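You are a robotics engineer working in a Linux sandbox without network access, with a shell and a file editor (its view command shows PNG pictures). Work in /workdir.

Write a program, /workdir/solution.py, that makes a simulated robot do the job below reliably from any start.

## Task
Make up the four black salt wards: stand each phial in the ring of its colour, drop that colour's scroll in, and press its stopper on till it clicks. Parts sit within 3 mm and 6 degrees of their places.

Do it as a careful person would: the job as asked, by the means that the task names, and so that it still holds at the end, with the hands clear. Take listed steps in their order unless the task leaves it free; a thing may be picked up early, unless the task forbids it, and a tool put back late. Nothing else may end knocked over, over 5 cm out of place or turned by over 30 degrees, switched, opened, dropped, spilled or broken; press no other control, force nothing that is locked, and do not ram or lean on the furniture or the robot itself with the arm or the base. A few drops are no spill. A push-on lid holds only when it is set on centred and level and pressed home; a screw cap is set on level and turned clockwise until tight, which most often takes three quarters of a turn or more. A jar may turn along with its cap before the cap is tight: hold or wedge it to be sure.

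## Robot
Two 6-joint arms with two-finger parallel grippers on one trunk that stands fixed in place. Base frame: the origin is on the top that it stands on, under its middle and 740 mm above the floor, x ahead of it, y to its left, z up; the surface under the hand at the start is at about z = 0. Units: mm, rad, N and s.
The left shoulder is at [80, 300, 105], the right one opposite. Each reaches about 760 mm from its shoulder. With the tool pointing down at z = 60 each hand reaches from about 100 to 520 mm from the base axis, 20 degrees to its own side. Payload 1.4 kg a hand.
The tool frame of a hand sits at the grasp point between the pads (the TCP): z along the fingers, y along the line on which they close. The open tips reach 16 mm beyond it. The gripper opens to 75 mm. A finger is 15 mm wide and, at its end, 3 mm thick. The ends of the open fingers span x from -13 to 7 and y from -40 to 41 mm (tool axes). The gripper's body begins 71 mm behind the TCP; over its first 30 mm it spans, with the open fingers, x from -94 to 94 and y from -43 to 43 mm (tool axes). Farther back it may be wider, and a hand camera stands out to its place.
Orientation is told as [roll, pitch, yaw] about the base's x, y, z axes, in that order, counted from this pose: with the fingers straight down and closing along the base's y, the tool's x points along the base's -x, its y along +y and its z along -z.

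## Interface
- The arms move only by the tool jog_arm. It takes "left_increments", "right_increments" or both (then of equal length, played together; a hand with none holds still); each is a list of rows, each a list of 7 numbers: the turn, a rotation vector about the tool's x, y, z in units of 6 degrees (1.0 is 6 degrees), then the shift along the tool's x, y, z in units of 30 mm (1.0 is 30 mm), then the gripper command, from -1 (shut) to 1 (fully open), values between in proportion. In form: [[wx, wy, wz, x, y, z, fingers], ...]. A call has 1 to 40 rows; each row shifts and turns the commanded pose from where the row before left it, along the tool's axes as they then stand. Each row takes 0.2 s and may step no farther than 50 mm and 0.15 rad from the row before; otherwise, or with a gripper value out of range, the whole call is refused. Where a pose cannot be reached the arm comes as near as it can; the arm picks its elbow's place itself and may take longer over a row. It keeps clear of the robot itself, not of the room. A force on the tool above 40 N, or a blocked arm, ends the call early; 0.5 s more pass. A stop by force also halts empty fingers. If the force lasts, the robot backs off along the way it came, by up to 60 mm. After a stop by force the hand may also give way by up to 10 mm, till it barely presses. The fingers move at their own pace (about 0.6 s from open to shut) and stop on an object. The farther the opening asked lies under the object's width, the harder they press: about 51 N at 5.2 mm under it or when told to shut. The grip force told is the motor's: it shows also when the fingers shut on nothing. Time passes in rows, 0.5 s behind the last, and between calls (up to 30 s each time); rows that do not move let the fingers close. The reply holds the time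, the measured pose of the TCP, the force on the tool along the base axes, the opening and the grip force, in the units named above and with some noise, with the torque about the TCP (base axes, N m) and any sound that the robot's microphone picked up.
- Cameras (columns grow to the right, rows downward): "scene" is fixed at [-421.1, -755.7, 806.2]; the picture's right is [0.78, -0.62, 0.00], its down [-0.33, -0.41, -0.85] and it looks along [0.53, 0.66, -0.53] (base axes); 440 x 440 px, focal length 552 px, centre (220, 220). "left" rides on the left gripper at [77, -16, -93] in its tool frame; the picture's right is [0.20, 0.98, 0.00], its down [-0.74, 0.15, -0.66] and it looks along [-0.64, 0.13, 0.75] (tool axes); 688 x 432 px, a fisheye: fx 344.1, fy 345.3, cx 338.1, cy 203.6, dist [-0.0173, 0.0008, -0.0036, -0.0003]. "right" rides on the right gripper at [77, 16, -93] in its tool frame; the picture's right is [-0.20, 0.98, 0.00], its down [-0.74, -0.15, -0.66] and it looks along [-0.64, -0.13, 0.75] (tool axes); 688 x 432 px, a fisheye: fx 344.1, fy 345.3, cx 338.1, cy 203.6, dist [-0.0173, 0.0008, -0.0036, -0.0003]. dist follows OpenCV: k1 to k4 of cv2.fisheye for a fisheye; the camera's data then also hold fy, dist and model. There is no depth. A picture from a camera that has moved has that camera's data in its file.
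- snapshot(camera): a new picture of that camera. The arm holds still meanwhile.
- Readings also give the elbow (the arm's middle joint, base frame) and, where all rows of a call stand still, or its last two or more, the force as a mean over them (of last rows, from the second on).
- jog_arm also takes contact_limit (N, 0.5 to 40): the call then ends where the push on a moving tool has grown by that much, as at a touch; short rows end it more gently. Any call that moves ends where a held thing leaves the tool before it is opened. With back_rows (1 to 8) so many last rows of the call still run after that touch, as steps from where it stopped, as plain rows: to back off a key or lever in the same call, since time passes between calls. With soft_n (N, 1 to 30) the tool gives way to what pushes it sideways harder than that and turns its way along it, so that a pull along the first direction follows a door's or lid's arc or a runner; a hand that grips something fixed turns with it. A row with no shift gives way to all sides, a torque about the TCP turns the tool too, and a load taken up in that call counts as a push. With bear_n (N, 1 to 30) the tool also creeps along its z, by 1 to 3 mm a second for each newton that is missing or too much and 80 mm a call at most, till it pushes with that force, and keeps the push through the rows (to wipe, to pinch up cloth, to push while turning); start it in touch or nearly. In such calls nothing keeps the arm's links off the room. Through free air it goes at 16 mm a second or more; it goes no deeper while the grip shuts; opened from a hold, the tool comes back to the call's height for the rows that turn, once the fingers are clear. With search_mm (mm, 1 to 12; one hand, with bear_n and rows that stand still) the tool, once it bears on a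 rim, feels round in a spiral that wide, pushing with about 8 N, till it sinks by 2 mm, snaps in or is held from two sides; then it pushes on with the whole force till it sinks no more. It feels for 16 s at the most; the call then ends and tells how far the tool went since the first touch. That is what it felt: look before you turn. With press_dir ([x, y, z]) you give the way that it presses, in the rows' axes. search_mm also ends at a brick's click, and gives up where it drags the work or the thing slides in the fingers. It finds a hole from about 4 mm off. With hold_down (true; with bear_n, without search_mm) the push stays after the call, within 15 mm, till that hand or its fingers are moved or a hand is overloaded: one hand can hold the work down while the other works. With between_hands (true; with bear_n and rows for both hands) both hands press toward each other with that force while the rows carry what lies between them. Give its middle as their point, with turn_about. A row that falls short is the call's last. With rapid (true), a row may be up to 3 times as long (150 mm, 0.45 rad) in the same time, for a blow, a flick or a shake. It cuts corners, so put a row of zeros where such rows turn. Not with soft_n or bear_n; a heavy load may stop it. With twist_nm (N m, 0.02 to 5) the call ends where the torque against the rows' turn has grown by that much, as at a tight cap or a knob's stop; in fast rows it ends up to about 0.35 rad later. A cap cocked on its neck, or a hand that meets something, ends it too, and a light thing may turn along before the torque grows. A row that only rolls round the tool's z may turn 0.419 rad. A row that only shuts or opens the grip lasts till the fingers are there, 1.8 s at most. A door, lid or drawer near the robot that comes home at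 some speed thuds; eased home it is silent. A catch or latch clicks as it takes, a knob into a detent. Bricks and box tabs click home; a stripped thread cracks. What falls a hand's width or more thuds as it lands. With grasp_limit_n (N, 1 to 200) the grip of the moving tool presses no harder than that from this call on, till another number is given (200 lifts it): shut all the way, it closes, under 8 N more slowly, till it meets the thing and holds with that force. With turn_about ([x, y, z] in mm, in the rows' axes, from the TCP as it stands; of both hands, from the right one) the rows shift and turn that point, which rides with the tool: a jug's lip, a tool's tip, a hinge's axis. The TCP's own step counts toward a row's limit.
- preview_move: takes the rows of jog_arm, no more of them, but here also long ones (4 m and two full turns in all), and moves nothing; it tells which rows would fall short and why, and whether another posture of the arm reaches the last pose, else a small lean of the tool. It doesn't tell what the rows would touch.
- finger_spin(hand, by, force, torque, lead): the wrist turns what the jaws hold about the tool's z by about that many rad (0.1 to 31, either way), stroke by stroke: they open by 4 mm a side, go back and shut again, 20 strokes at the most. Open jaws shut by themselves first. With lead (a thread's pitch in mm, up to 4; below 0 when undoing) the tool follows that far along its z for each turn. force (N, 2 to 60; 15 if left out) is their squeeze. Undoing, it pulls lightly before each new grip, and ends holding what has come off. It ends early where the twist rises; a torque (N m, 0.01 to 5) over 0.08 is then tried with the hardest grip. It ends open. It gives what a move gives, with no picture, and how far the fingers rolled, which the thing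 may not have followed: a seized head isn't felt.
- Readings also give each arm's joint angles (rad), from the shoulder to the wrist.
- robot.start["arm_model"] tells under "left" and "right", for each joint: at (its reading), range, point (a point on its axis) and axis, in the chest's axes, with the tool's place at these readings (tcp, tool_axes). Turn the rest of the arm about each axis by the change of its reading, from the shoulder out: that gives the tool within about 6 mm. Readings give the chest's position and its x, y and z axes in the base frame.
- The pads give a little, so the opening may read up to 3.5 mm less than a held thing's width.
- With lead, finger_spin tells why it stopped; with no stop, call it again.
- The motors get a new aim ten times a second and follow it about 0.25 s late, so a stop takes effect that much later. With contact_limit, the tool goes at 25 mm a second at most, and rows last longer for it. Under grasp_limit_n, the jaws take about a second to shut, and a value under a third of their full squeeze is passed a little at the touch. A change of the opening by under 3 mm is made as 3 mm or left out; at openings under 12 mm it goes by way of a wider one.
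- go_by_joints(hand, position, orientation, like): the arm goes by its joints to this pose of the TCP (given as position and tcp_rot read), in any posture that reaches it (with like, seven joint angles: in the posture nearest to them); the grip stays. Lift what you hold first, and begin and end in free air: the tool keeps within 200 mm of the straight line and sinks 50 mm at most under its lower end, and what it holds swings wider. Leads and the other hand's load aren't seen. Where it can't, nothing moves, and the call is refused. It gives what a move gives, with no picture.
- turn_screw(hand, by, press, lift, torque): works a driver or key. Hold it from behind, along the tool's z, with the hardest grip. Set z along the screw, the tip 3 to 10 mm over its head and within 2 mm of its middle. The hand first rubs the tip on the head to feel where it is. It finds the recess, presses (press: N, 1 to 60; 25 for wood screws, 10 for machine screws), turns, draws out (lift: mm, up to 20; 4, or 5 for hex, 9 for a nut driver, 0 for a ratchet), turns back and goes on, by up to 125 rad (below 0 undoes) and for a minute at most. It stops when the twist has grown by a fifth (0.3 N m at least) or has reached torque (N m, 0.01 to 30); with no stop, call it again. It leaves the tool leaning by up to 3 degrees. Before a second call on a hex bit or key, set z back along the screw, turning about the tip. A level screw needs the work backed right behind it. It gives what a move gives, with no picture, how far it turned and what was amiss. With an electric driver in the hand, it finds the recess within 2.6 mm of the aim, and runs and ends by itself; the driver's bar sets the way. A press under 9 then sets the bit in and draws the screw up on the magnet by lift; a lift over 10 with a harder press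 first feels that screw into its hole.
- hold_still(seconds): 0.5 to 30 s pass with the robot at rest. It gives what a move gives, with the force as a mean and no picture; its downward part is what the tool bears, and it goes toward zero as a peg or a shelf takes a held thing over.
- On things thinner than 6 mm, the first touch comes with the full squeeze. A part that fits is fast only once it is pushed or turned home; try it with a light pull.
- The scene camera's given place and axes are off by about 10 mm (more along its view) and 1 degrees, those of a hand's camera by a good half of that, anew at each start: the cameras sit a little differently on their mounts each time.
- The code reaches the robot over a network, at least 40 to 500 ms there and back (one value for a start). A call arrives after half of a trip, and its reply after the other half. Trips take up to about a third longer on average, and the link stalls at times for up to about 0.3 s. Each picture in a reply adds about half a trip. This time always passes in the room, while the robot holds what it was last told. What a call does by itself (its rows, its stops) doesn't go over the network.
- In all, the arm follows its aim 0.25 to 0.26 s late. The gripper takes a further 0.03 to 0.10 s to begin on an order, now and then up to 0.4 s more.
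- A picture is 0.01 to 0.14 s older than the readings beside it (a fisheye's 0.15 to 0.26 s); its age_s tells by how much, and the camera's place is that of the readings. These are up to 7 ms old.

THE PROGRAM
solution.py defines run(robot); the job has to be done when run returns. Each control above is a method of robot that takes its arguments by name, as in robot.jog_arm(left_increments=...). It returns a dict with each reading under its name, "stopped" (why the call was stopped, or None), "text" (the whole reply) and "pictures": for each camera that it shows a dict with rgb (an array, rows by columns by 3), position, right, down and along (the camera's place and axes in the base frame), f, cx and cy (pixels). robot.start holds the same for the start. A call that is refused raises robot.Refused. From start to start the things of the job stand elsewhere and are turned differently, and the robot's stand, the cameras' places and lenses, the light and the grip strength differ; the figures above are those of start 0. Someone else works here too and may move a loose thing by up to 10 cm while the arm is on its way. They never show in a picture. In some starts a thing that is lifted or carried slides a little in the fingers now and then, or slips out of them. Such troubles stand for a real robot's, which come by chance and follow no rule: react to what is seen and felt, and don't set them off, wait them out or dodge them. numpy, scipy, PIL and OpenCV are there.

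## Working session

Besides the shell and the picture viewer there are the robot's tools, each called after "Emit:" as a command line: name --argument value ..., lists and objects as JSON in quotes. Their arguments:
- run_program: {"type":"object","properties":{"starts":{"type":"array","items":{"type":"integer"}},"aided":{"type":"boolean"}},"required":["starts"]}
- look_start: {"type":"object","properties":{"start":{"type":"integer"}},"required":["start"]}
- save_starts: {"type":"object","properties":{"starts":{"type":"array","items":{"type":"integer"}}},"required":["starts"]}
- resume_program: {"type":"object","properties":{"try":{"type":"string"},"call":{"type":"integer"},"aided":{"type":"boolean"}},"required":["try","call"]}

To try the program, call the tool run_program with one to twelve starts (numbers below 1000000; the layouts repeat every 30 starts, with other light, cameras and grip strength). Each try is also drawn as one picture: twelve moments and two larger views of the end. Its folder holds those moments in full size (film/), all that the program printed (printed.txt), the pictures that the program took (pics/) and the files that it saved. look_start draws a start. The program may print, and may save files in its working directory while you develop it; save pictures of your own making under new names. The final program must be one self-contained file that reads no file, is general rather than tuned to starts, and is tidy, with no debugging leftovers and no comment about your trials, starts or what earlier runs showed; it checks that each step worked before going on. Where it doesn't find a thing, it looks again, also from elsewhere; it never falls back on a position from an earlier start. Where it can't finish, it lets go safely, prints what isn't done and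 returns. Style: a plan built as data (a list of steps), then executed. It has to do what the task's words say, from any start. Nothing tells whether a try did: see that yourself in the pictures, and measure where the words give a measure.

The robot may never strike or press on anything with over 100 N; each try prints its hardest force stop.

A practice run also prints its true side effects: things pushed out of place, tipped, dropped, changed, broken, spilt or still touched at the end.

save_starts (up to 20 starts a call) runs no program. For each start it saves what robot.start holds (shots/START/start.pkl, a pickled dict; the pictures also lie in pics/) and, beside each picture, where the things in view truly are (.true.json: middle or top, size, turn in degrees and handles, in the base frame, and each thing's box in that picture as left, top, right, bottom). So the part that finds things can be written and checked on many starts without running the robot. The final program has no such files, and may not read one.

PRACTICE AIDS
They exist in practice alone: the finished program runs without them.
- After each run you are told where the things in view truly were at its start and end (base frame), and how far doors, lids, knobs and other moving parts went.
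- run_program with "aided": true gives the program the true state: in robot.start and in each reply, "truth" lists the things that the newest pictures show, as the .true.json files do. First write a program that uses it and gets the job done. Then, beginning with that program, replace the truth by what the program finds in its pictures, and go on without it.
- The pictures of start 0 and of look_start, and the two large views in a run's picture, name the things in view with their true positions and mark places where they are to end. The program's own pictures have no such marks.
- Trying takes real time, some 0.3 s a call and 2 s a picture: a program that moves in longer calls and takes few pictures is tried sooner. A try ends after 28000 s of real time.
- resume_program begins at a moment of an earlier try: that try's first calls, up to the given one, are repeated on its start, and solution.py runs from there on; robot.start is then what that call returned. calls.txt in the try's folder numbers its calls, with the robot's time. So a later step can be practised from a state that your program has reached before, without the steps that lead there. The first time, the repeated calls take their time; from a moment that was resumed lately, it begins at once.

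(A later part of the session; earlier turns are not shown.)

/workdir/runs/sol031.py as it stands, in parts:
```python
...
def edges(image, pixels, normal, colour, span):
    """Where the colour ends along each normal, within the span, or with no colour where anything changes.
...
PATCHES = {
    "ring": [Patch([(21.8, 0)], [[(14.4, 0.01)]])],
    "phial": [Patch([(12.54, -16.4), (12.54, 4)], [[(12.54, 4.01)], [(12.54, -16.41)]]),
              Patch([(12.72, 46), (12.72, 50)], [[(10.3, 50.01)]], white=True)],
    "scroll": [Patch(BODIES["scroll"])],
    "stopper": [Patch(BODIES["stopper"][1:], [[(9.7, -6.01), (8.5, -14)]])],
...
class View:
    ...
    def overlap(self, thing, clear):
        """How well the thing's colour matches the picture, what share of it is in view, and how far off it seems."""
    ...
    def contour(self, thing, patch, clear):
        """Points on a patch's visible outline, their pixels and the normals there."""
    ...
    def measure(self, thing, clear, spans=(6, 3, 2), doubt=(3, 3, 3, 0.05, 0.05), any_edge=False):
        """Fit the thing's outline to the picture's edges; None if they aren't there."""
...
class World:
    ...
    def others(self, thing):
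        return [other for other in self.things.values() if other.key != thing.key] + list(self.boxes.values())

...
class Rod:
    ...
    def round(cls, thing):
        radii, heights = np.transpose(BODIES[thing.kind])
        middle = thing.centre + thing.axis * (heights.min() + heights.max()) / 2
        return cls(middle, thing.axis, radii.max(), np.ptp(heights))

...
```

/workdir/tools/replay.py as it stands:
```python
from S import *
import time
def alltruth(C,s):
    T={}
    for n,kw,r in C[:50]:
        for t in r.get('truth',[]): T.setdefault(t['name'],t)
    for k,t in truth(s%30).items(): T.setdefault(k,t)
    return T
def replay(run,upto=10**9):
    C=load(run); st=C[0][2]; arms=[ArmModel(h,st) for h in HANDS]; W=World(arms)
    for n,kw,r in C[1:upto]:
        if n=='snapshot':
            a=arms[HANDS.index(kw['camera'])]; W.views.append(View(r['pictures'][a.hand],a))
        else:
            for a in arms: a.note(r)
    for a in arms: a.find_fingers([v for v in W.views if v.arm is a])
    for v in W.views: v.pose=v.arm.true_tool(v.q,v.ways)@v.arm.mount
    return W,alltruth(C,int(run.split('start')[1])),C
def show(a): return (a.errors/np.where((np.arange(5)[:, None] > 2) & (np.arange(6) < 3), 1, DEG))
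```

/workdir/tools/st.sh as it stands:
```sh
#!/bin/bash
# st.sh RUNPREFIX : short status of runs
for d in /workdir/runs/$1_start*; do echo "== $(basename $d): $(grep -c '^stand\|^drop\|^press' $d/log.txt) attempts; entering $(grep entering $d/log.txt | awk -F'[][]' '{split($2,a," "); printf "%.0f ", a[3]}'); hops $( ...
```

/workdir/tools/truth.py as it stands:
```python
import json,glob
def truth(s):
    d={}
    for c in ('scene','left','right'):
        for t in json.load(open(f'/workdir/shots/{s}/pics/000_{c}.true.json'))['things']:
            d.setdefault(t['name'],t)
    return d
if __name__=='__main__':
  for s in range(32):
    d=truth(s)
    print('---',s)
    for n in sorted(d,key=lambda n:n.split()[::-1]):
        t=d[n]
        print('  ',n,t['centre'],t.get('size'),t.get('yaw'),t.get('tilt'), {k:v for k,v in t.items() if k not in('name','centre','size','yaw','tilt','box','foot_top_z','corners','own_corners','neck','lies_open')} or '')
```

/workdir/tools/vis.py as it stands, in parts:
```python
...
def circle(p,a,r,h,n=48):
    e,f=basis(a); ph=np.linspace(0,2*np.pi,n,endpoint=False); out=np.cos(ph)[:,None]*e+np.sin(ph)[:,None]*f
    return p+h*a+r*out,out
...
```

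Emit:
run_program --starts '[1268,1330,1516,1547,1578,1609,1640,1671]' --aided true

```text
start 1268: the program ran to its end; ended at 690 s after 367 calls; force stops 0; side effects: none; picture: runs/031_start1268/film.png
truly, at the start (base frame, mm): soapstone holder middle [438.0, 117.0, 16.0], turned -77.0 degrees; green phial middle [378.0, 439.0, 54.0], turned -87.0 degrees; green scroll middle [439.0, -133.0, 36.0], turned 63.0 degrees; yellow phial middle [246.0, 432.0, 54.0], turned -87.0 degrees; yellow scroll middle [495.0, -245.0, 18.0], turned 159.0 degrees; red phial middle [449.0, 353.0, 54.0], turned -87.0 degrees; red scroll middle [291.0, -100.0, 36.0], turned -133.0 degrees; blue phial middle [317.0, 346.0, 54.0], turned -87.0 degrees; blue scroll middle [320.0, -43.0, 18.0], turned -95.0 degrees; green stopper middle [419.0, -264.0, 12.0], turned -173.0 degrees; yellow stopper middle [444.0, -38.0, 12.0], turned 124.0 degrees; red stopper middle [449.0, -218.0, 30.0], turned -111.0 degrees; blue stopper middle [177.0, -201.0, 12.0], turned -109.0 degrees; phial board middle [348.0, 398.0, 9.0], turned -87.0 degrees; stopper board middle [360.0, -159.0, 9.0], turned -90.0 degrees; purple t-shirt middle [190.0, -490.0, 26.0], its own corners (two of the hem, then the upper outer ends) [[102.0, -443.0, 2.0], [218.0, -561.0, 2.0], [237.0, -539.0, 16.0], [168.0, -416.0, 1.0]], the middle of its top edge [297.0, -554.0, 8.0], 20% lying open
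truly, at the end (base frame, mm): soapstone holder middle [438.0, 117.0, 16.0], turned -77.0 degrees; green phial middle [419.0, 196.0, 60.0], turned -123.0 degrees; green scroll middle [420.0, 196.0, 80.0], turned 92.0 degrees; yellow phial middle [432.0, 143.0, 60.0], turned -170.0 degrees; yellow scroll middle [431.0, 144.0, 80.0], turned -146.0 degrees; red phial middle [444.0, 91.0, 60.0], turned -124.0 degrees; red scroll middle [442.0, 92.0, 80.0], turned -102.0 degrees; blue phial middle [457.0, 38.0, 60.0], turned -176.0 degrees; blue scroll middle [458.0, 39.0, 80.0], turned -77.0 degrees; green stopper middle [419.0, 196.0, 113.0], turned -143.0 degrees; yellow stopper middle [432.0, 143.0, 113.0], turned 148.0 degrees; red stopper middle [444.0, 91.0, 113.0], turned -75.0 degrees; blue stopper middle [457.0, 38.0, 113.0], turned -78.0 degrees; purple t-shirt middle [190.0, -490.0, 26.0], its own corners (two of the hem, then the upper outer ends) [[102.0, -443.0, 2.0], [218.0, -561.0, 2.0], [237.0, -539.0, 16.0], [168.0, -416.0, 1.0]], the middle of its top edge [297.0, -554.0, 8.0], 20% lying open; phial board middle [348.0, 398.0, 9.0], turned -87.0 degrees; stopper board middle [360.0, -159.0, 9.0], turned -90.0 degrees
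setback: the blue phial is not where it seemed
setback: the blue phial is not where it seemed

start 1330: the program ran to its end; ended at 597 s after 333 calls; force stops 0; side effects: none; picture: runs/031_start1330/film.png
truly, at the start (base frame, mm): soapstone holder middle [307.0, 54.0, 16.0], turned 14.0 degrees; green phial middle [392.0, 381.0, 54.0], turned -90.0 degrees; green scroll middle [359.0, -177.0, 36.0], turned 37.0 degrees; yellow phial middle [260.0, 381.0, 54.0], turned -90.0 degrees; yellow scroll middle [357.0, -108.0, 18.0], turned 47.0 degrees; red phial middle [458.0, 291.0, 54.0], turned -90.0 degrees; red scroll middle [190.0, -171.0, 8.0], turned 90.0 degrees; blue phial middle [326.0, 291.0, 54.0], turned -90.0 degrees; blue scroll middle [340.0, -143.0, 36.0], turned -48.0 degrees; green stopper middle [454.0, -103.0, 12.0], turned -33.0 degrees; yellow stopper middle [328.0, -227.0, 30.0], turned 135.0 degrees; red stopper middle [511.0, -311.0, 12.0], turned 139.0 degrees; blue stopper middle [264.0, -335.0, 12.0], turned -56.0 degrees; phial board middle [360.0, 341.0, 9.0], turned -90.0 degrees; stopper board middle [360.0, -209.0, 9.0], turned -90.0 degrees; ward set leaflet middle [617.0, 112.0, 133.0], turned -90.0 degrees
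truly, at the end (base frame, mm): soapstone holder middle [307.0, 54.0, 16.0], turned 14.0 degrees; green phial middle [228.0, 35.0, 60.0], turned -151.0 degrees; green scroll middle [229.0, 35.0, 80.0], turned 118.0 degrees; yellow phial middle [280.0, 47.0, 60.0], turned -126.0 degrees; yellow scroll middle [280.0, 48.0, 80.0], turned 53.0 degrees; red phial middle [333.0, 61.0, 60.0], turned -126.0 degrees; red scroll middle [333.0, 59.0, 80.0], turned -88.0 degrees; blue phial middle [385.0, 73.0, 60.0], turned -109.0 degrees; blue scroll middle [384.0, 72.0, 80.0], turned -24.0 degrees; green stopper middle [228.0, 35.0, 113.0], turned 3.0 degrees; yellow stopper middle [280.0, 47.0, 113.0], turned 177.0 degrees; red stopper middle [333.0, 61.0, 113.0], turned -162.0 degrees; blue stopper middle [385.0, 73.0, 113.0], turned 40.0 degrees; phial board middle [360.0, 341.0, 9.0], turned -90.0 degrees; stopper board middle [360.0, -209.0, 9.0], turned -90.0 degrees; purple t-shirt middle [190.0, -540.0, 26.0], its own corners (two of the hem, then the upper outer ends) [[102.0, -493.0, 2.0], [218.0, -611.0, 2.0], [237.0, -589.0, 16.0], [168.0, -466.0, 1.0]], the middle of its top edge [297.0, -604.0, 8.0], 20% lying open
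setback: the right arm stopped short: out of reach

start 1516: the program ran to its end; ended at 577 s after 338 calls; force stops 0; side effects: none; picture: runs/031_start1516/film.png
truly, at the start (base frame, mm): soapstone holder middle [368.0, 87.0, 16.0], turned -47.0 degrees; green phial middle [385.0, 428.0, 54.0], turned -89.0 degrees; green scroll middle [442.0, -264.0, 18.0], turned -124.0 degrees; yellow phial middle [253.0, 425.0, 54.0], turned -89.0 degrees; yellow scroll middle [475.0, -113.0, 36.0], turned -40.0 degrees; red phial middle [453.0, 339.0, 54.0], turned -89.0 degrees; red scroll middle [215.0, -40.0, 8.0], turned 179.0 degrees; blue phial middle [321.0, 336.0, 54.0], turned -89.0 degrees; blue scroll middle [332.0, -135.0, 36.0], turned -63.0 degrees; green stopper middle [340.0, -178.0, 30.0], turned -85.0 degrees; yellow stopper middle [381.0, -110.0, 30.0], turned -151.0 degrees; red stopper middle [388.0, -265.0, 12.0], turned 5.0 degrees; blue stopper middle [196.0, -192.0, 30.0], turned 83.0 degrees; phial board middle [354.0, 387.0, 9.0], turned -89.0 degrees; stopper board middle [338.0, -141.0, 9.0], turned -91.0 degrees; purple t-shirt middle [190.0, -490.0, 26.0], its own corners (two of the hem, then the upper outer ends) [[102.0, -443.0, 2.0], [218.0, -561.0, 2.0], [237.0, -539.0, 16.0], [168.0, -416.0, 1.0]], the middle of its top edge [297.0, -554.0, 8.0], 20% lying open
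truly, at the end (base frame, mm): soapstone holder middle [368.0, 87.0, 16.0], turned -47.0 degrees; green phial middle [314.0, 146.0, 60.0], turned -142.0 degrees; green scroll middle [315.0, 145.0, 80.0], turned -82.0 degrees; yellow phial middle [350.0, 106.0, 60.0], turned -155.0 degrees; yellow scroll middle [351.0, 105.0, 80.0], turned -9.0 degrees; red phial middle [387.0, 67.0, 60.0], turned -137.0 degrees; red scroll middle [385.0, 68.0, 80.0], turned -156.0 degrees; blue phial middle [423.0, 27.0, 60.0], turned -136.0 degrees; blue scroll middle [422.0, 28.0, 80.0], turned -37.0 degrees; green stopper middle [314.0, 146.0, 113.0], turned -55.0 degrees; yellow stopper middle [350.0, 106.0, 113.0], turned -133.0 degrees; red stopper middle [387.0, 67.0, 113.0], turned 39.0 degrees; blue stopper middle [423.0, 27.0, 113.0], turned 119.0 degrees; purple t-shirt middle [190.0, -490.0, 26.0], its own corners (two of the hem, then the upper outer ends) [[102.0, -443.0, 2.0], [218.0, -561.0, 2.0], [237.0, -539.0, 16.0], [168.0, -416.0, 1.0]], the middle of its top edge [297.0, -554.0, 8.0], 20% lying open; phial board middle [354.0, 387.0, 9.0], turned -89.0 degrees; stopper board middle [338.0, -141.0, 9.0], turned -91.0 degrees

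start 1547: the program ran to its end; ended at 651 s after 363 calls; force stops 0; side effects: none; picture: runs/031_start1547/film.png
truly, at the start (base frame, mm): soapstone holder middle [328.0, -29.0, 16.0], turned -164.0 degrees; green phial middle [342.0, 231.0, 54.0], turned -90.0 degrees; green scroll middle [272.0, -475.0, 8.0], turned -7.0 degrees; yellow phial middle [210.0, 231.0, 54.0], turned -90.0 degrees; yellow scroll middle [306.0, -389.0, 36.0], turned 108.0 degrees; red phial middle [408.0, 141.0, 54.0], turned -90.0 degrees; red scroll middle [228.0, -244.0, 18.0], turned -41.0 degrees; blue phial middle [276.0, 141.0, 54.0], turned -90.0 degrees; blue scroll middle [265.0, -375.0, 36.0], turned -103.0 degrees; green stopper middle [333.0, -287.0, 13.0], turned 28.0 degrees; yellow stopper middle [405.0, -290.0, 13.0], turned 175.0 degrees; red stopper middle [232.0, -466.0, 12.0], turned 7.0 degrees; blue stopper middle [121.0, -450.0, 12.0], turned 116.0 degrees; phial board middle [310.0, 191.0, 9.0], turned -90.0 degrees; stopper board middle [296.0, -380.0, 9.0], turned -97.0 degrees; ward set leaflet middle [577.0, -86.0, 133.0], turned -89.0 degrees
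truly, at the end (base frame, mm): soapstone holder middle [328.0, -29.0, 16.0], turned -164.0 degrees; green phial middle [406.0, -7.0, 60.0], turned -121.0 degrees; green scroll middle [405.0, -5.0, 80.0], turned -165.0 degrees; yellow phial middle [354.0, -22.0, 60.0], turned -36.0 degrees; yellow scroll middle [352.0, -24.0, 80.0], turned -178.0 degrees; red phial middle [302.0, -37.0, 60.0], turned -120.0 degrees; red scroll middle [302.0, -37.0, 80.0], turned -65.0 degrees; blue phial middle [250.0, -51.0, 60.0], turned -120.0 degrees; blue scroll middle [250.0, -52.0, 80.0], turned -2.0 degrees; green stopper middle [406.0, -7.0, 113.0], turned 14.0 degrees; yellow stopper middle [354.0, -22.0, 113.0], turned -177.0 degrees; red stopper middle [302.0, -37.0, 113.0], turned 139.0 degrees; blue stopper middle [250.0, -51.0, 113.0], turned -70.0 degrees; stopper board middle [296.0, -380.0, 9.0], turned -97.0 degrees; phial board middle [310.0, 191.0, 9.0], turned -90.0 degrees; ward set leaflet middle [577.0, -86.0, 133.0], turned -89.0 degrees
setback: the right arm stopped short: stopped in row 14 (right hand): the held thing left the tool; the commanded pose is now the measured one

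start 1578: the program ran to its end; ended at 645 s after 339 calls; force stops 0; side effects: none; picture: runs/031_start1578/film.png
truly, at the start (base frame, mm): soapstone holder middle [329.0, 61.0, 16.0], turned -26.0 degrees; green phial middle [392.0, 431.0, 54.0], turned -90.0 degrees; green scroll middle [482.0, -265.0, 36.0], turned -116.0 degrees; yellow phial middle [260.0, 431.0, 54.0], turned -90.0 degrees; yellow scroll middle [396.0, -316.0, 8.0], turned -6.0 degrees; red phial middle [458.0, 341.0, 54.0], turned -90.0 degrees; red scroll middle [302.0, -133.0, 36.0], turned -23.0 degrees; blue phial middle [326.0, 341.0, 54.0], turned -90.0 degrees; blue scroll middle [494.0, -200.0, 36.0], turned 135.0 degrees; green stopper middle [557.0, -350.0, 12.0], turned -107.0 degrees; yellow stopper middle [399.0, -113.0, 13.0], turned -12.0 degrees; red stopper middle [452.0, -153.0, 30.0], turned 171.0 degrees; blue stopper middle [195.0, -180.0, 12.0], turned 17.0 degrees; stopper board middle [427.0, -219.0, 9.0], turned -96.0 degrees; phial board middle [360.0, 391.0, 9.0], turned -90.0 degrees; ward set leaflet middle [617.0, 116.0, 133.0], turned -90.0 degrees
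truly, at the end (base frame, mm): soapstone holder middle [329.0, 62.0, 16.0], turned -26.0 degrees; green phial middle [257.0, 97.0, 60.0], turned -162.0 degrees; green scroll middle [258.0, 99.0, 80.0], turned -56.0 degrees; yellow phial middle [305.0, 74.0, 60.0], turned -178.0 degrees; yellow scroll middle [303.0, 74.0, 80.0], turned 92.0 degrees; red phial middle [354.0, 50.0, 60.0], turned -139.0 degrees; red scroll middle [352.0, 49.0, 80.0], turned -5.0 degrees; blue phial middle [402.0, 26.0, 60.0], turned -139.0 degrees; blue scroll middle [401.0, 25.0, 80.0], turned 165.0 degrees; green stopper middle [257.0, 97.0, 113.0], turned 152.0 degrees; yellow stopper middle [305.0, 74.0, 113.0], turned -8.0 degrees; red stopper middle [354.0, 50.0, 113.0], turned -153.0 degrees; blue stopper middle [402.0, 26.0, 113.0], turned 48.0 degrees; phial board middle [360.0, 391.0, 9.0], turned -90.0 degrees; purple t-shirt middle [190.0, -490.0, 26.0], its own corners (two of the hem, then the upper outer ends) [[102.0, -443.0, 2.0], [218.0, -561.0, 2.0], [237.0, -539.0, 16.0], [168.0, -416.0, 1.0]], the middle of its top edge [297.0, -554.0, 8.0], 20% lying open; stopper board middle [427.0, -219.0, 9.0], turned -96.0 degrees

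start 1609: the program ran to its end; ended at 506 s after 321 calls; force stops 0; side effects: none; picture: runs/031_start1609/film.png
truly, at the start (base frame, mm): soapstone holder middle [376.0, -16.0, 16.0], turned -128.0 degrees; green phial middle [377.0, 311.0, 54.0], turned -84.0 degrees; green scroll middle [308.0, -416.0, 18.0], turned -94.0 degrees; yellow phial middle [245.0, 297.0, 54.0], turned -84.0 degrees; yellow scroll middle [477.0, -341.0, 36.0], turned 133.0 degrees; red phial middle [451.0, 228.0, 54.0], turned -84.0 degrees; red scroll middle [227.0, -181.0, 18.0], turned 114.0 degrees; blue phial middle [320.0, 214.0, 54.0], turned -84.0 degrees; blue scroll middle [426.0, -278.0, 36.0], turned -74.0 degrees; green stopper middle [414.0, -210.0, 12.0], turned -46.0 degrees; yellow stopper middle [497.0, -273.0, 30.0], turned 13.0 degrees; red stopper middle [465.0, -435.0, 12.0], turned 5.0 degrees; blue stopper middle [201.0, -418.0, 12.0], turned -66.0 degrees; stopper board middle [360.0, -309.0, 9.0], turned -90.0 degrees; phial board middle [349.0, 268.0, 9.0], turned -84.0 degrees; ward set leaflet middle [617.0, -34.0, 133.0], turned -90.0 degrees
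truly, at the end (base frame, mm): soapstone holder middle [376.0, -16.0, 16.0], turned -128.0 degrees; green phial middle [425.0, 47.0, 60.0], turned -120.0 degrees; green scroll middle [424.0, 48.0, 80.0], turned -28.0 degrees; yellow phial middle [392.0, 5.0, 60.0], turned 144.0 degrees; yellow scroll middle [390.0, 4.0, 80.0], turned 178.0 degrees; red phial middle [360.0, -38.0, 60.0], turned -120.0 degrees; red scroll middle [360.0, -38.0, 80.0], turned 142.0 degrees; blue phial middle [326.0, -81.0, 60.0], turned -162.0 degrees; blue scroll middle [326.0, -82.0, 80.0], turned -33.0 degrees; green stopper middle [425.0, 47.0, 113.0], turned -52.0 degrees; yellow stopper middle [392.0, 5.0, 113.0], turned 43.0 degrees; red stopper middle [360.0, -38.0, 113.0], turned 58.0 degrees; blue stopper middle [326.0, -81.0, 113.0], turned -36.0 degrees; phial board middle [349.0, 268.0, 9.0], turned -84.0 degrees; stopper board middle [360.0, -309.0, 9.0], turned -90.0 degrees; purple t-shirt middle [190.0, -640.0, 26.0], its own corners (two of the hem, then the upper outer ends) [[102.0, -593.0, 2.0], [218.0, -711.0, 2.0], [237.0, -689.0, 16.0], [168.0, -566.0, 1.0]], the middle of its top edge [297.0, -704.0, 8.0], 20% lying open

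start 1640: the program ran to its end; ended at 601 s after 334 calls; force stops 0; side effects: none; picture: runs/031_start1640/film.png
truly, at the start (base frame, mm): soapstone holder middle [302.0, 113.0, 16.0], turned 174.0 degrees; green phial middle [383.0, 442.0, 54.0], turned -94.0 degrees; green scroll middle [338.0, -57.0, 18.0], turned 71.0 degrees; yellow phial middle [251.0, 451.0, 54.0], turned -94.0 degrees; yellow scroll middle [451.0, -44.0, 18.0], turned 61.0 degrees; red phial middle [443.0, 348.0, 54.0], turned -94.0 degrees; red scroll middle [162.0, -75.0, 18.0], turned -124.0 degrees; blue phial middle [311.0, 357.0, 54.0], turned -94.0 degrees; blue scroll middle [365.0, -132.0, 36.0], turned -145.0 degrees; green stopper middle [321.0, -139.0, 30.0], turned -74.0 degrees; yellow stopper middle [412.0, -281.0, 12.0], turned -69.0 degrees; red stopper middle [429.0, -118.0, 30.0], turned 127.0 degrees; blue stopper middle [238.0, -284.0, 12.0], turned 86.0 degrees; phial board middle [348.0, 404.0, 9.0], turned -94.0 degrees; stopper board middle [360.0, -159.0, 9.0], turned -90.0 degrees; ward set leaflet middle [626.0, 133.0, 133.0], turned -89.0 degrees
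truly, at the end (base frame, mm): soapstone holder middle [302.0, 113.0, 16.0], turned 174.0 degrees; green phial middle [383.0, 105.0, 60.0], turned -140.0 degrees; green scroll middle [385.0, 104.0, 80.0], turned 92.0 degrees; yellow phial middle [329.0, 111.0, 60.0], turned -169.0 degrees; yellow scroll middle [328.0, 112.0, 80.0], turned 73.0 degrees; red phial middle [276.0, 116.0, 60.0], turned -142.0 degrees; red scroll middle [274.0, 116.0, 80.0], turned -90.0 degrees; blue phial middle [221.0, 121.0, 60.0], turned -147.0 degrees; blue scroll middle [221.0, 121.0, 80.0], turned -97.0 degrees; green stopper middle [383.0, 105.0, 113.0], turned -36.0 degrees; yellow stopper middle [329.0, 111.0, 113.0], turned -38.0 degrees; red stopper middle [276.0, 116.0, 113.0], turned 162.0 degrees; blue stopper middle [221.0, 121.0, 113.0], turned 105.0 degrees; phial board middle [348.0, 404.0, 9.0], turned -94.0 degrees; purple t-shirt middle [190.0, -490.0, 26.0], its own corners (two of the hem, then the upper outer ends) [[102.0, -443.0, 2.0], [218.0, -561.0, 2.0], [237.0, -539.0, 16.0], [168.0, -416.0, 1.0]], the middle of its top edge [297.0, -554.0, 8.0], 20% lying open; stopper board middle [360.0, -159.0, 9.0], turned -90.0 degrees

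start 1671: the program ran to its end; ended at 496 s after 316 calls; force stops 0; side effects: none; picture: runs/031_start1671/film.png
truly, at the start (base frame, mm): soapstone holder middle [358.0, -145.0, 16.0], turned 177.0 degrees; green phial middle [385.0, 244.0, 54.0], turned -89.0 degrees; green scroll middle [472.0, -245.0, 18.0], turned 10.0 degrees; yellow phial middle [253.0, 243.0, 54.0], turned -89.0 degrees; yellow scroll middle [381.0, -445.0, 18.0], turned -64.0 degrees; red phial middle [452.0, 155.0, 54.0], turned -89.0 degrees; red scroll middle [240.0, -271.0, 18.0], turned 49.0 degrees; blue phial middle [320.0, 153.0, 54.0], turned -89.0 degrees; blue scroll middle [403.0, -400.0, 36.0], turned 3.0 degrees; green stopper middle [454.0, -285.0, 30.0], turned 91.0 degrees; yellow stopper middle [310.0, -413.0, 30.0], turned 19.0 degrees; red stopper middle [491.0, -466.0, 12.0], turned -146.0 degrees; blue stopper middle [263.0, -360.0, 30.0], turned 8.0 degrees; stopper board middle [360.0, -359.0, 9.0], turned -90.0 degrees; phial board middle [354.0, 204.0, 9.0], turned -89.0 degrees; ward set leaflet middle [627.0, -84.0, 133.0], turned -89.0 degrees
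truly, at the end (base frame, mm): soapstone holder middle [358.0, -145.0, 16.0], turned 177.0 degrees; green phial middle [439.0, -149.0, 60.0], turned -101.0 degrees; green scroll middle [439.0, -150.0, 80.0], turned -2.0 degrees; yellow phial middle [385.0, -147.0, 60.0], turned -59.0 degrees; yellow scroll middle [385.0, -146.0, 80.0], turned -10.0 degrees; red phial middle [331.0, -144.0, 60.0], turned -133.0 degrees; red scroll middle [332.0, -144.0, 80.0], turned 18.0 degrees; blue phial middle [278.0, -141.0, 60.0], turned -89.0 degrees; blue scroll middle [278.0, -142.0, 80.0], turned 49.0 degrees; green stopper middle [439.0, -149.0, 113.0], turned 103.0 degrees; yellow stopper middle [385.0, -147.0, 113.0], turned 73.0 degrees; red stopper middle [331.0, -144.0, 113.0], turned -93.0 degrees; blue stopper middle [278.0, -141.0, 113.0], turned 20.0 degrees; phial board middle [354.0, 204.0, 9.0], turned -89.0 degrees; stopper board middle [360.0, -359.0, 9.0], turned -90.0 degrees; purple t-shirt middle [190.0, -690.0, 26.0], its own corners (two of the hem, then the upper outer ends) [[102.0, -643.0, 2.0], [218.0, -761.0, 2.0], [237.0, -739.0, 16.0], [168.0, -616.0, 1.0]], the middle of its top edge [297.0, -754.0, 8.0], 20% lying open
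```

```bash
cd /workdir && bash tools/st.sh 031; grep -n "phial\|board\|fingers" runs/031_start1268/log.txt | head -50 | cut -c1-170; grep -n -B12 -A12 "SETBACK" runs/031_start1330/log.txt | cut -c1-230
```

```text
== 031_start1268: 14 attempts; entering -8 -10 -8 -7 -7 -7 -7 -8 -6 -7 -7 -6 ; hops 14; slid 8
105:  SETBACK the blue phial is not where it seemed
140:  SETBACK the blue phial is not where it seemed
LEFT []
== 031_start1330: 13 attempts; entering -7 -7 -6 -7 -7 -9 -9 -8 -6 -6 -6 -6 ; hops 15; slid 0
145:  SETBACK the right arm stopped short: out of reach
LEFT []
== 031_start1516: 12 attempts; entering -8 -8 -6 0 -6 -6 -9 -10 -8 -6 -6 -7 -6 ; hops 13; slid 0
LEFT []
== 031_start1547: 13 attempts; entering -8 -1 -9 -7 -8 -8 -8 -9 -11 -6 -7 -7 -6 ; hops 14; slid 1
372:  SETBACK the right arm stopped short: stopped in row 14 (right hand): the held thing left the tool; the commanded pose is now the measured one
LEFT []
== 031_start1578: 12 attempts; entering -8 -8 -9 -8 -11 -8 -11 -7 -6 -7 -6 -7 ; hops 14; slid 1
LEFT []
== 031_start1609: 12 attempts; entering -9 -0 -9 -10 -10 -9 -10 -8 -10 -6 -5 -7 -6 ; hops 12; slid 0
LEFT []
== 031_start1640: 12 attempts; entering -7 -1 -7 -9 -10 -7 -9 -10 -9 -6 -6 -7 -7 ; hops 12; slid 3
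LEFT []
== 031_start1671: 12 attempts; entering -8 -9 -10 -9 -8 -9 -8 -8 -6 -6 -7 -6 ; hops 12; slid 0
LEFT []
1:fingers [-8.  -0.1  5.8]
2:fingers [ 1.3  1.9 -2.1]
3:   board stopper board 1.89
4:   board phial board 1.8
7:   found red phial 0.82 [449.67 354.05  54.     0.     0.     1.  ]
14:   found yellow phial 0.85 [246.21 431.1   54.     0.     0.     1.  ]
17:   found green phial 0.77 [378.2  441.42  54.     0.     0.     1.  ]
20:   found blue phial 0.66 [318.96 345.3   54.     0.     0.     1.  ]
21:   board stopper board 1.98
22:   board phial board 1.84
25:   found red phial 0.82 [450.35 354.37  54.     0.     0.     1.  ]
31:   found green phial 0.79 [378.87 441.86  54.     0.     0.     1.  ]
35:   found yellow phial 0.84 [247.28 433.18  54.     0.     0.     1.  ]
38:   found blue phial 0.66 [318.11 348.77  54.     0.     0.     1.  ]
40:   hop red phial left lean 20 cost 0.0 direct 0.0 to [445.5  92.   59.9   0.    0.    1. ]
70:   votes red phial 0.65 0.72 0
73:   hop green phial left lean 20 cost 0.0 direct 0.0 to [419.8 197.2  60.2   0.    0.    1. ]
99:   votes green phial 0.62 0.73 0
102:   hop blue phial left lean 20 cost 0.1 direct 0.1 to [457.5  39.8  59.9   0.    0.    1. ]
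105:  SETBACK the blue phial is not where it seemed
109:  locate ('phial', 'blue') [317.79 347.14  54.05]
110:   votes blue phial 0.01 0.76 0
113:  locate ('phial', 'blue') [317.83 347.16  54.05]
114:   votes blue phial 0.01 0.76 0
117:  locate ('phial', 'blue') [317.85 347.15  54.05]
118:   votes blue phial 0.01 0.76 0
122:  locate ('phial', 'blue') [317.87 347.15  54.05]
123:   votes blue phial 0.01 0.76 0
126:  locate ('phial', 'blue') [317.87 347.15  54.05]
127:   votes blue phial 0.01 0.76 0
130:  locate ('phial', 'blue') [317.87 347.15  54.05]
131:   votes blue phial 0.01 0.76 0
134:  locate ('phial', 'blue') [317.88 347.16  54.05]
135:   found blue phial 0.56 [318.25 347.37  54.     0.     0.     1.  ]
136:   hop blue phial left lean 20 cost 0.4 direct 0.4 to [457.6  39.4  59.9   0.    0.    1. ]
140:  SETBACK the blue phial is not where it seemed
147:   votes red phial 0.63 0.68 0
148:   votes red phial 0.57 0.79 0
152:  locate ('phial', 'blue') [317.71 347.28  53.8 ]
153:   votes blue phial 0.03 0.59 0
156:  locate ('phial', 'blue') [317.71 347.27  53.8 ]
157:   votes blue phial 0.03 0.59 0
160:  locate ('phial', 'blue') [317.72 347.27  53.8 ]
161:   votes blue phial 0.03 0.59 0
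165:  locate ('phial', 'blue') [317.73 347.27  53.8 ]
166:   found blue phial 0.52 [317.19 346.78  54.     0.     0.     1.  ]
167:   hop blue phial left lean 20 cost 0.4 direct 0.4 to [457.4  39.6  60.    0.    0.    1. ]
192:   votes blue phial 0.62 0.74 0
195:   hop yellow phial left lean 20 cost 0.3 direct 0.3 to [432.4 144.7  60.1   0.    0.    1. ]
219:   votes yellow phial 0.64 0.7 0
133-   down [-0.8 -0.7  1.8] 1.2
134-   view 42 gst:3 bsc:2 yst:2 yri:2 ysc:1 gsc:2 rph:3 gph:2 yph:1 [ 0.03  0.07  0.03 -0.   -0.01  0.04]
135-   in place [-0.88 -0.06  0.4  -0.01  0.01  0.  ]
136-drop red 133
137-   hop red scroll right lean 70 cost 16.4 direct 16.4 to [335.6  62.3 114.2   0.    0.    1. ]
138-   hop red scroll left lean -85 cost 26.2 direct inf to [200.  150.    7.7   0.5   0.9   0. ]
139-   route room 28.5 rows 14
140-   route room 7.1 rows 43
141-   view 43 rsc:4 [-0.01  0.01  0.01 -0.02 -0.   -0.  ]
142-   found red scroll 0.89 [ 191.82 -170.57    7.7    -1.      0.      0.  ]
143-   shift [-0.19  0.31  0.08 -0.   -0.    0.  ] at [ 191.67 -170.47    7.27   -1.      0.      0.  ]
144-   TEXT ["right hand out of reach, approached as far as the arm can: row 2 (row 2: the arm would meet the robot's body; short by 6.0 mm and 0.0 rad)"]
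145:  SETBACK the right arm stopped short: out of reach
146-drop red 140
147-   hop red scroll right lean 80 cost 19.7 direct 19.7 to [335.6  62.3 114.2   0.    0.    1. ]
148-   hop red scroll left lean -85 cost 26.0 direct inf to [200.  150.    7.7   0.5   0.9   0. ]
149-   route room 17.8 rows 5
150-   view 44 rsc:2 [-0.   -0.01 -0.02 -0.02  0.05 -0.01]
151-   found red scroll 0.89 [ 191.77 -170.59    7.7    -1.      0.      0.  ]
152-   shift [-0.05 -0.02 -0.01  0.    0.    0.  ] at [ 191.63 -170.48    7.27   -1.      0.      0.  ]
153-   at grasp [ 0.  -0.3 -0.7]
154-   gripped 14.5 11.9 [ 0.2 -0.6  0.7]
155-   load (0, 0, 0) 0.73 0.95 [-0.5 -0.1  0.1] 1.5
156-   view 45  [0. 0. 0. 0. 0. 0.]
157-   route room 26.6 rows 33
```

```bash
cd /workdir/tools && cat S.py load.py sheet.py mk.py; sed -n 100,108p ../runs/031_start1268/log.txt; sed -n 136,141p ../runs/031_start1268/log.txt
```

```text
# from S import *  -> everything in src/
import glob as _g,sys as _s,sys
_s.path.insert(0,'/workdir/tools')
VERBOSE=[0]
def log(*a):
    if VERBOSE[0]: print(*a)
for _f in sorted(_g.glob('/workdir/src/[a-y]_*.py')): exec(compile(open(_f).read(),_f,'exec'))
from load import load
from sheet import sheet
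from truth import truth
np.set_printoptions(precision=2,suppress=True,linewidth=200)
RUNS=['007_start%d'%s for s in (94,95,101,102,103,107,108,116)]
import pickle,cv2,glob
def raw(run): return pickle.loads(b''.join(open(f,'rb').read() for f in sorted(glob.glob(run+'/calls.[0-9p]*'))))
def load(run):
    run=sorted(glob.glob(f'/workdir/runs/{run}*'))[0] if '/' not in run else run
    C=raw(run)
    for n,kw,r in C:
        for p in r.get('pictures',{}).values(): p['rgb']=cv2.imdecode(p['rgb'],cv2.IMREAD_COLOR)
    return C
import sys; sys.path.insert(0,'/workdir/tools')
from load import load
import numpy as np, cv2
def sheet(ims,cols,scale=1,out='/workdir/v/a.png'):
    ims=[cv2.resize(i,None,fx=scale,fy=scale,interpolation=cv2.INTER_AREA if scale<1 else cv2.INTER_CUBIC) for i in ims]
    h=max(i.shape[0] for i in ims); w=max(i.shape[1] for i in ims); rows=-(-len(ims)//cols)
    S=np.zeros((rows*h,cols*w,3),np.uint8)
    for k,i in enumerate(ims): S[k//cols*h:k//cols*h+i.shape[0],k%cols*w:k%cols*w+i.shape[1]]=i
    cv2.imwrite(out,S[...,::-1])
if __name__=='__main__':
    C=load(sys.argv[1]); P=[(i,p['rgb']) for i,(n,kw,r) in enumerate(C) if n=='snapshot' for p in r['pictures'].values()]
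    a,b=int(sys.argv[2]),int(sys.argv[3]); ims=[]
    for i,im in P:
        if a<=i<=b:
            im=np.ascontiguousarray(im[::-1,::-1]); cv2.putText(im,str(i),(300,40),0,1.2,(0,255,255),3); ims.append(im)
    sheet(ims,int(sys.argv[4]),float(sys.argv[5]))
# mk.py RUN COLOUR VIEW.. : picture beside its colour mask
from S import *
import os
C=load(sys.argv[1]); S_=[r for n,kw,r in C if n=='snapshot']; rows=[]
class R: start=C[0][2]
for n in map(int,sys.argv[3:]):
    (h,p),=S_[n]['pictures'].items(); v=View(p,Arm(R,h)); im=v.image.copy(); im[v.mask(sys.argv[2])]=(255,0,255); rows.append(np.hstack([v.image,im]))
os.system('rm -f ../v/a.png'); cv2.imwrite('../v/a.png',np.vstack(rows)[...,::-1])
   in place [0. 0. 0. 0. 0. 0.]
stand blue 95
   hop blue phial left lean 20 cost 0.1 direct 0.1 to [457.5  39.8  59.9   0.    0.    1. ]
   route room 22.3 rows 10
   view 33 gri:1 yph:2 yri:3 rph:1 gph:2 [-0.01  0.   -0.    0.01  0.01  0.06]
  SETBACK the blue phial is not where it seemed
stand blue 98
   route room 59.5 rows 4
   view 34 rri:2 gri:1 bri:2 yph:1 yri:3 rph:1 [-0.   -0.02 -0.01  0.04 -0.01 -0.03]
   hop blue phial left lean 20 cost 0.4 direct 0.4 to [457.6  39.4  59.9   0.    0.    1. ]
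   route room 29.1 rows 22
   route room 31.2 rows 9
   view 41 rri:2 gri:1 yph:1 yri:2 rph:2 gph:2 [-0.04  0.01  0.01  0.03  0.09  0.03]
  SETBACK the blue phial is not where it seemed
   route room 34.6 rows 14
```

```bash
cd /workdir/tools && python3 mk.py 031_start1268 blue 33 41
```

```text
(no output)
```

View /workdir/v/a.png

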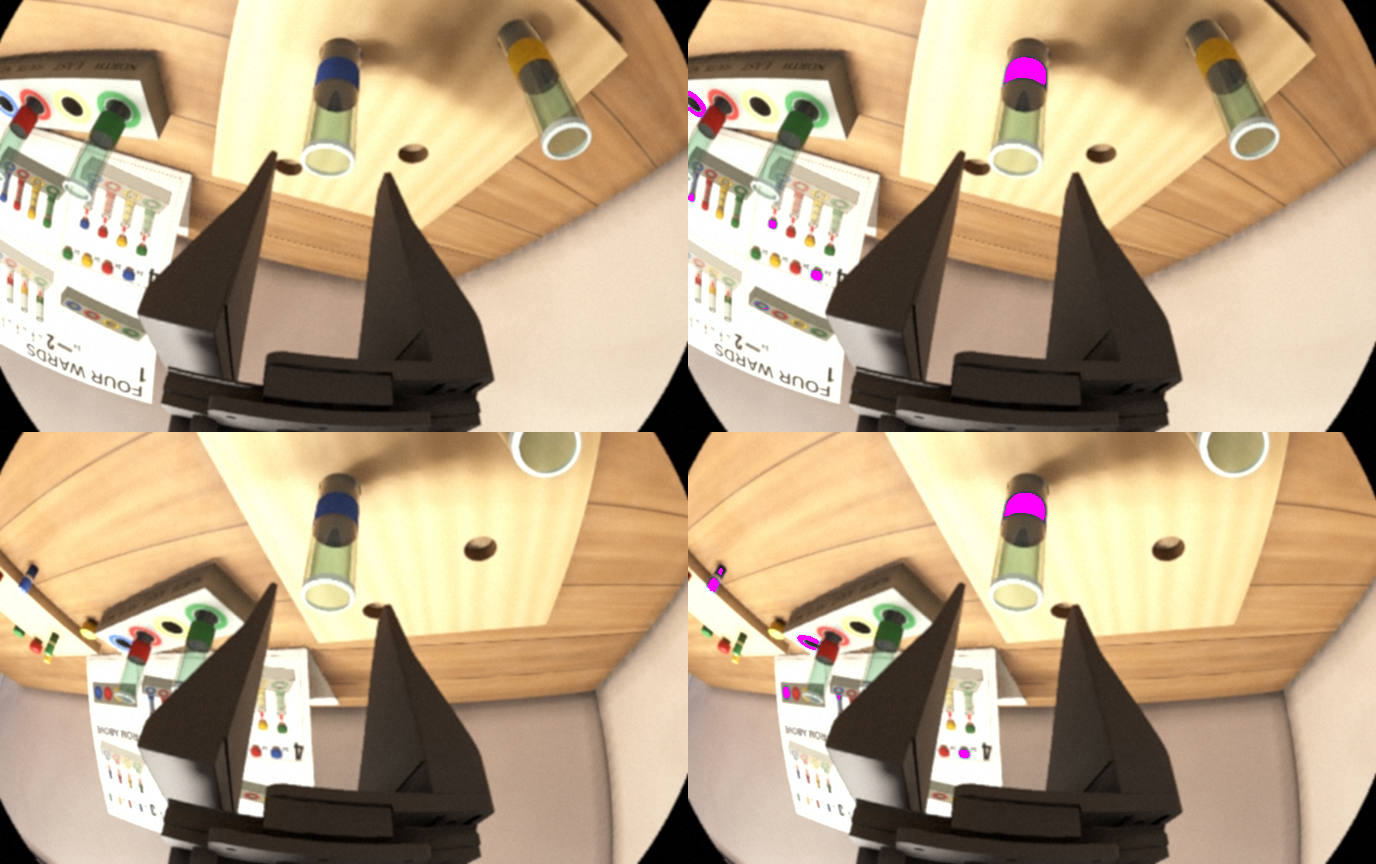

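```bash
cd /workdir/tools && time python3 rp.py 031_start1268 98 && cat > t40.py <<'E'
from S import *
import rp,S
job=rp.job('031_start1268',98); w=job.world; v=w.views[33]; th=w.last_seen['phial','blue']
print(th.state)
clear=v.clear(th,w.others(th)); print(v.overlap(th,clear))
im=cv2.resize(v.image,None,fx=6,fy=6,interpolation=cv2.INTER_CUBIC)
for patch in PATCHES['phial']:
    pts,px,n=v.contour(th,patch,clear)
    for span in (4,2):
        e,f=edges(v.image,px,n,'white' if patch.white else 'blue',span)
        print(patch.white,span,len(f),f.sum(),((e-px)*n).sum(1).round(1)[f])
    for p,q,ok in zip(px,e,f):
        cv2.circle(im,np.int32((p+.5)*6),2,(0,0,0),-1); cv2.circle(im,np.int32((q+.5)*6),3,(0,255,0) if ok else (255,0,0),-1)
print(v.measure(th,clear,(4,2.5,2)))
import os; os.system('rm -f ../v/a.png'); cv2.imwrite('../v/a.png',im[30*6:190*6,280*6:390*6,::-1])
E
python3 t40.py
```

```text
[317.73 347.12  54.04   0.01   0.01   1.  ]
(np.float64(0.805327868852459), np.float64(1.0), array([-0.15, -0.22,  0.  ]))
False 4 45 38 [-0.9 -0.9 -1.  -0.6 -0.9 -0.9 -0.9 -0.9 -0.9 -0.7 -0.7 -0.4 -0.5 -0.8 -0.8 -0.8 -0.9 -0.9 -1.1 -1.1 -1.  -0.8 -1.  -0.9 -0.9 -1.  -0.9 -0.9 -0.8 -0.5 -0.8 -0.7 -0.8 -0.7 -0.6 -1.1 -1.3 -1.4]
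False 2 45 38 [-0.7 -0.6 -0.5 -0.6 -0.7 -0.7 -0.7 -0.7 -0.6 -0.5 -0.4 -0.4 -0.5 -0.8 -0.8 -0.8 -0.9 -0.9 -0.9 -0.9 -0.8 -0.8 -1.  -0.6 -0.7 -0.8 -0.6 -0.7 -0.5 -0.4 -0.8 -0.7 -0.8 -0.4 -0.6 -0.9 -0.9 -1.2]
True 4 60 16 [-3.6  2.  -2.9 -3.2 -2.7  0.2  0.2  2.  -2.1 -2.1  2.1 -3.4 -3.6 -3.6 -2.8 -3.3]
True 2 60 11 [ 1.2 -2.9 -3.1 -2.5  0.1  0.2  1.3 -1.9 -2.1  1.8 -2.6]
None
real	1m25.258s
user	1m25.780s
sys	0m1.356s
```

View /workdir/v/a.png

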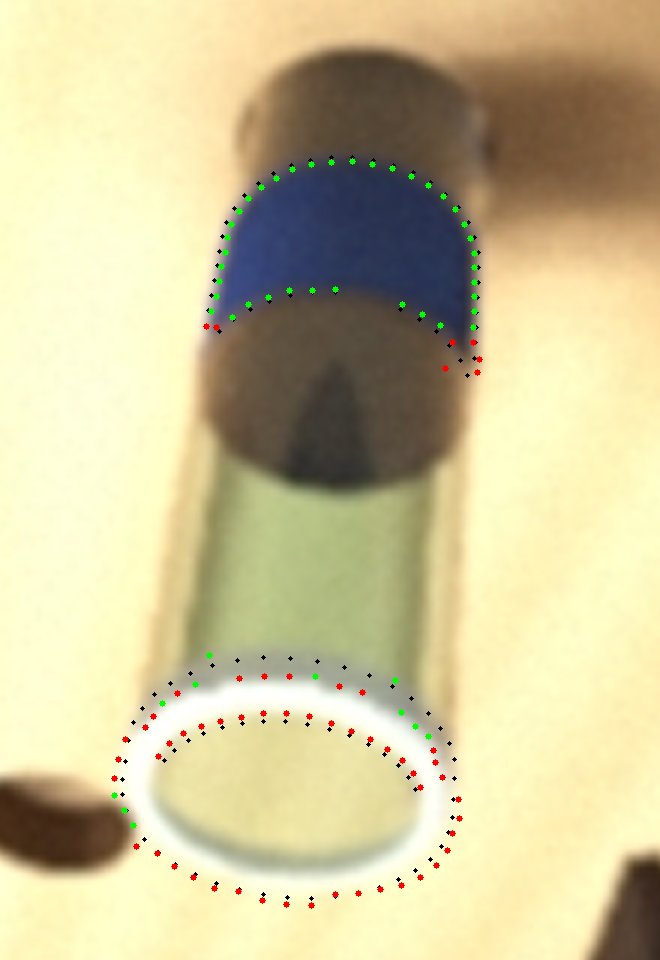

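```bash
cd /workdir && for d in runs/02[4-9]_start* runs/031_start*; do [ -f $d/log.txt ] && echo "$(basename $d) $(awk '/^stand/{exit} /board phial/{n++} n==2 && /found .* phial/{printf "%s ", $4}' $d/log.txt)"; done | awk '{m=9; for(i=2;i<=NF;i++) if($i<m) m=$i; print m, $0}' | sort -n | head -14; cat tools/wcache.py tools/t12.py; ls v | head -40
```

```text
0.65 031_start1671 0.76 0.71 0.65 0.71 
0.66 031_start1268 0.82 0.79 0.84 0.66 
0.66 031_start1609 0.83 0.81 0.77 0.66 
0.7 031_start1547 0.78 0.76 0.7 0.74 
0.71 026_start132 0.8 0.71 0.76 0.77 
0.71 027_start49 0.87 0.84 0.88 0.71 
0.72 024_start132 0.81 0.72 0.76 0.75 
0.72 024_start137 0.81 0.84 0.83 0.72 
0.73 027_start36 0.85 0.79 0.85 0.73 
0.74 024_start133 0.83 0.76 0.75 0.74 
0.74 026_start43 0.85 0.79 0.8 0.74 
0.75 026_start137 0.79 0.86 0.83 0.75 
0.75 026_start47 0.76 0.77 0.77 0.75 
0.77 024_start139 0.88 0.84 0.84 0.77 
# world(run) -> (W,T) after take_stock, cached in v/w_RUN.pkl
from replay import *
import pickle,os
def world(run,fresh=False):
    f=f'/workdir/v/w_{run}.pkl'
    if fresh or not os.path.exists(f):
        W,T,C=replay(run,10**9 if run[:3]=='007' else 50); W.take_stock()
        pickle.dump((W,T),open(f,'wb'))
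    return pickle.load(open(f,'rb'))
if __name__=='__main__':
    import wcache
    for r in sys.argv[1:]: wcache.world(r,True); print(r)
_w=world
def world(run,fresh=False):
    W,T=_w(run,fresh)
    for v in W.views: v.__dict__.pop('lit',None)
    return W,T
from replay import *
import pickle
def compare(W,T):
    P=[];Q=[];N=[]
    for (k,c),th in W.things.items():
        t=T.get(str(th))
        if t: P.append(th.centre-th.axis*{'stopper':2.5,'scroll':0}.get(k,0)); Q.append(t['centre']); N.append(th)
    R=[th.centre for (k,c),th in W.things.items() if k=='ring']
    if len(R)==4: P.append(np.mean(R,0)-16*UP); Q.append(T['soapstone holder']['centre']); N.append('holder')
    P=np.array(P);Q=np.array(Q)
    f=lambda x:((P-[350,0,0])@turn(UP*x[2]/400).T+[350+x[0],x[1],0]-Q)
    x=least_squares(lambda x:f(x).ravel(),np.zeros(3),loss='cauchy').x
    return x,dict(zip(map(str,N),f(x)))
if __name__=='__main__':
  for run in sys.argv[1:] or RUNS:
    W,T,C=replay(run,10**9 if run[:3]=='007' else 50); t=t0=t1=time.time(); W.take_stock(); S=W.sightings; keys=set(itertools.product(BODIES,COLOURS))
    x,E=compare(W,T)
    print(run,'%.1fs'%(time.time()-t1),len(S),'misfit',np.percentile([s.misfit for s in S],[50,90,100]),'gauge',x)
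    if len(W.boxes)<3 or not W.leaflet: print('   BOXES',list(W.boxes),bool(W.leaflet))
    for k in sorted(keys):
        th=W.things.get(k); t=T.get(f'{k[1]} {k[0]}',{})
        if th is None: print('  MISSING',k,t); continue
        e=E.get(str(th),np.zeros(3)); tilt=np.degrees(np.arccos(th.axis[2]))
        th.score=getattr(th,"score",0)
        if th.score<.7 or abs(e).max()>(2.5 if k[0]!="phial" else 6) or abs(tilt-t.get('tilt',0))>6: print('  ',th,round(th.score,2),e.round(1),'n',sum(s.thing is th for s in S),'tilt %.0f'%tilt,t.get('tilt'))
D.pkl
a.png
a.txt
b.png
b.txt
job_015_start5.pkl
lm.txt
mos_007_start101.pkl
mos_007_start102.pkl
mos_007_start103.pkl
mos_007_start107.pkl
mos_007_start108.pkl
mos_007_start116.pkl
mos_007_start94.pkl
mos_007_start95.pkl
mos_009_start2.pkl
mos_009_start20.pkl
mos_009_start3.pkl
mos_012_start20.pkl
mos_014_start13.pkl
mos_014_start20.pkl
mos_016_start17.pkl
mos_017_start0.pkl
mos_017_start10.pkl
mos_017_start11.pkl
mos_017_start14.pkl
mos_017_start15.pkl
mos_017_start6.pkl
mos_017_start7.pkl
mos_017_start9.pkl
mos_019_start11.pkl
mos_019_start16.pkl
mos_019_start23.pkl
mos_019_start25.pkl
mos_019_start26.pkl
mos_019_start27.pkl
mos_019_start29.pkl
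mos_019_start6.pkl
mos_020_start19.pkl
mos_020_start2.pkl
```

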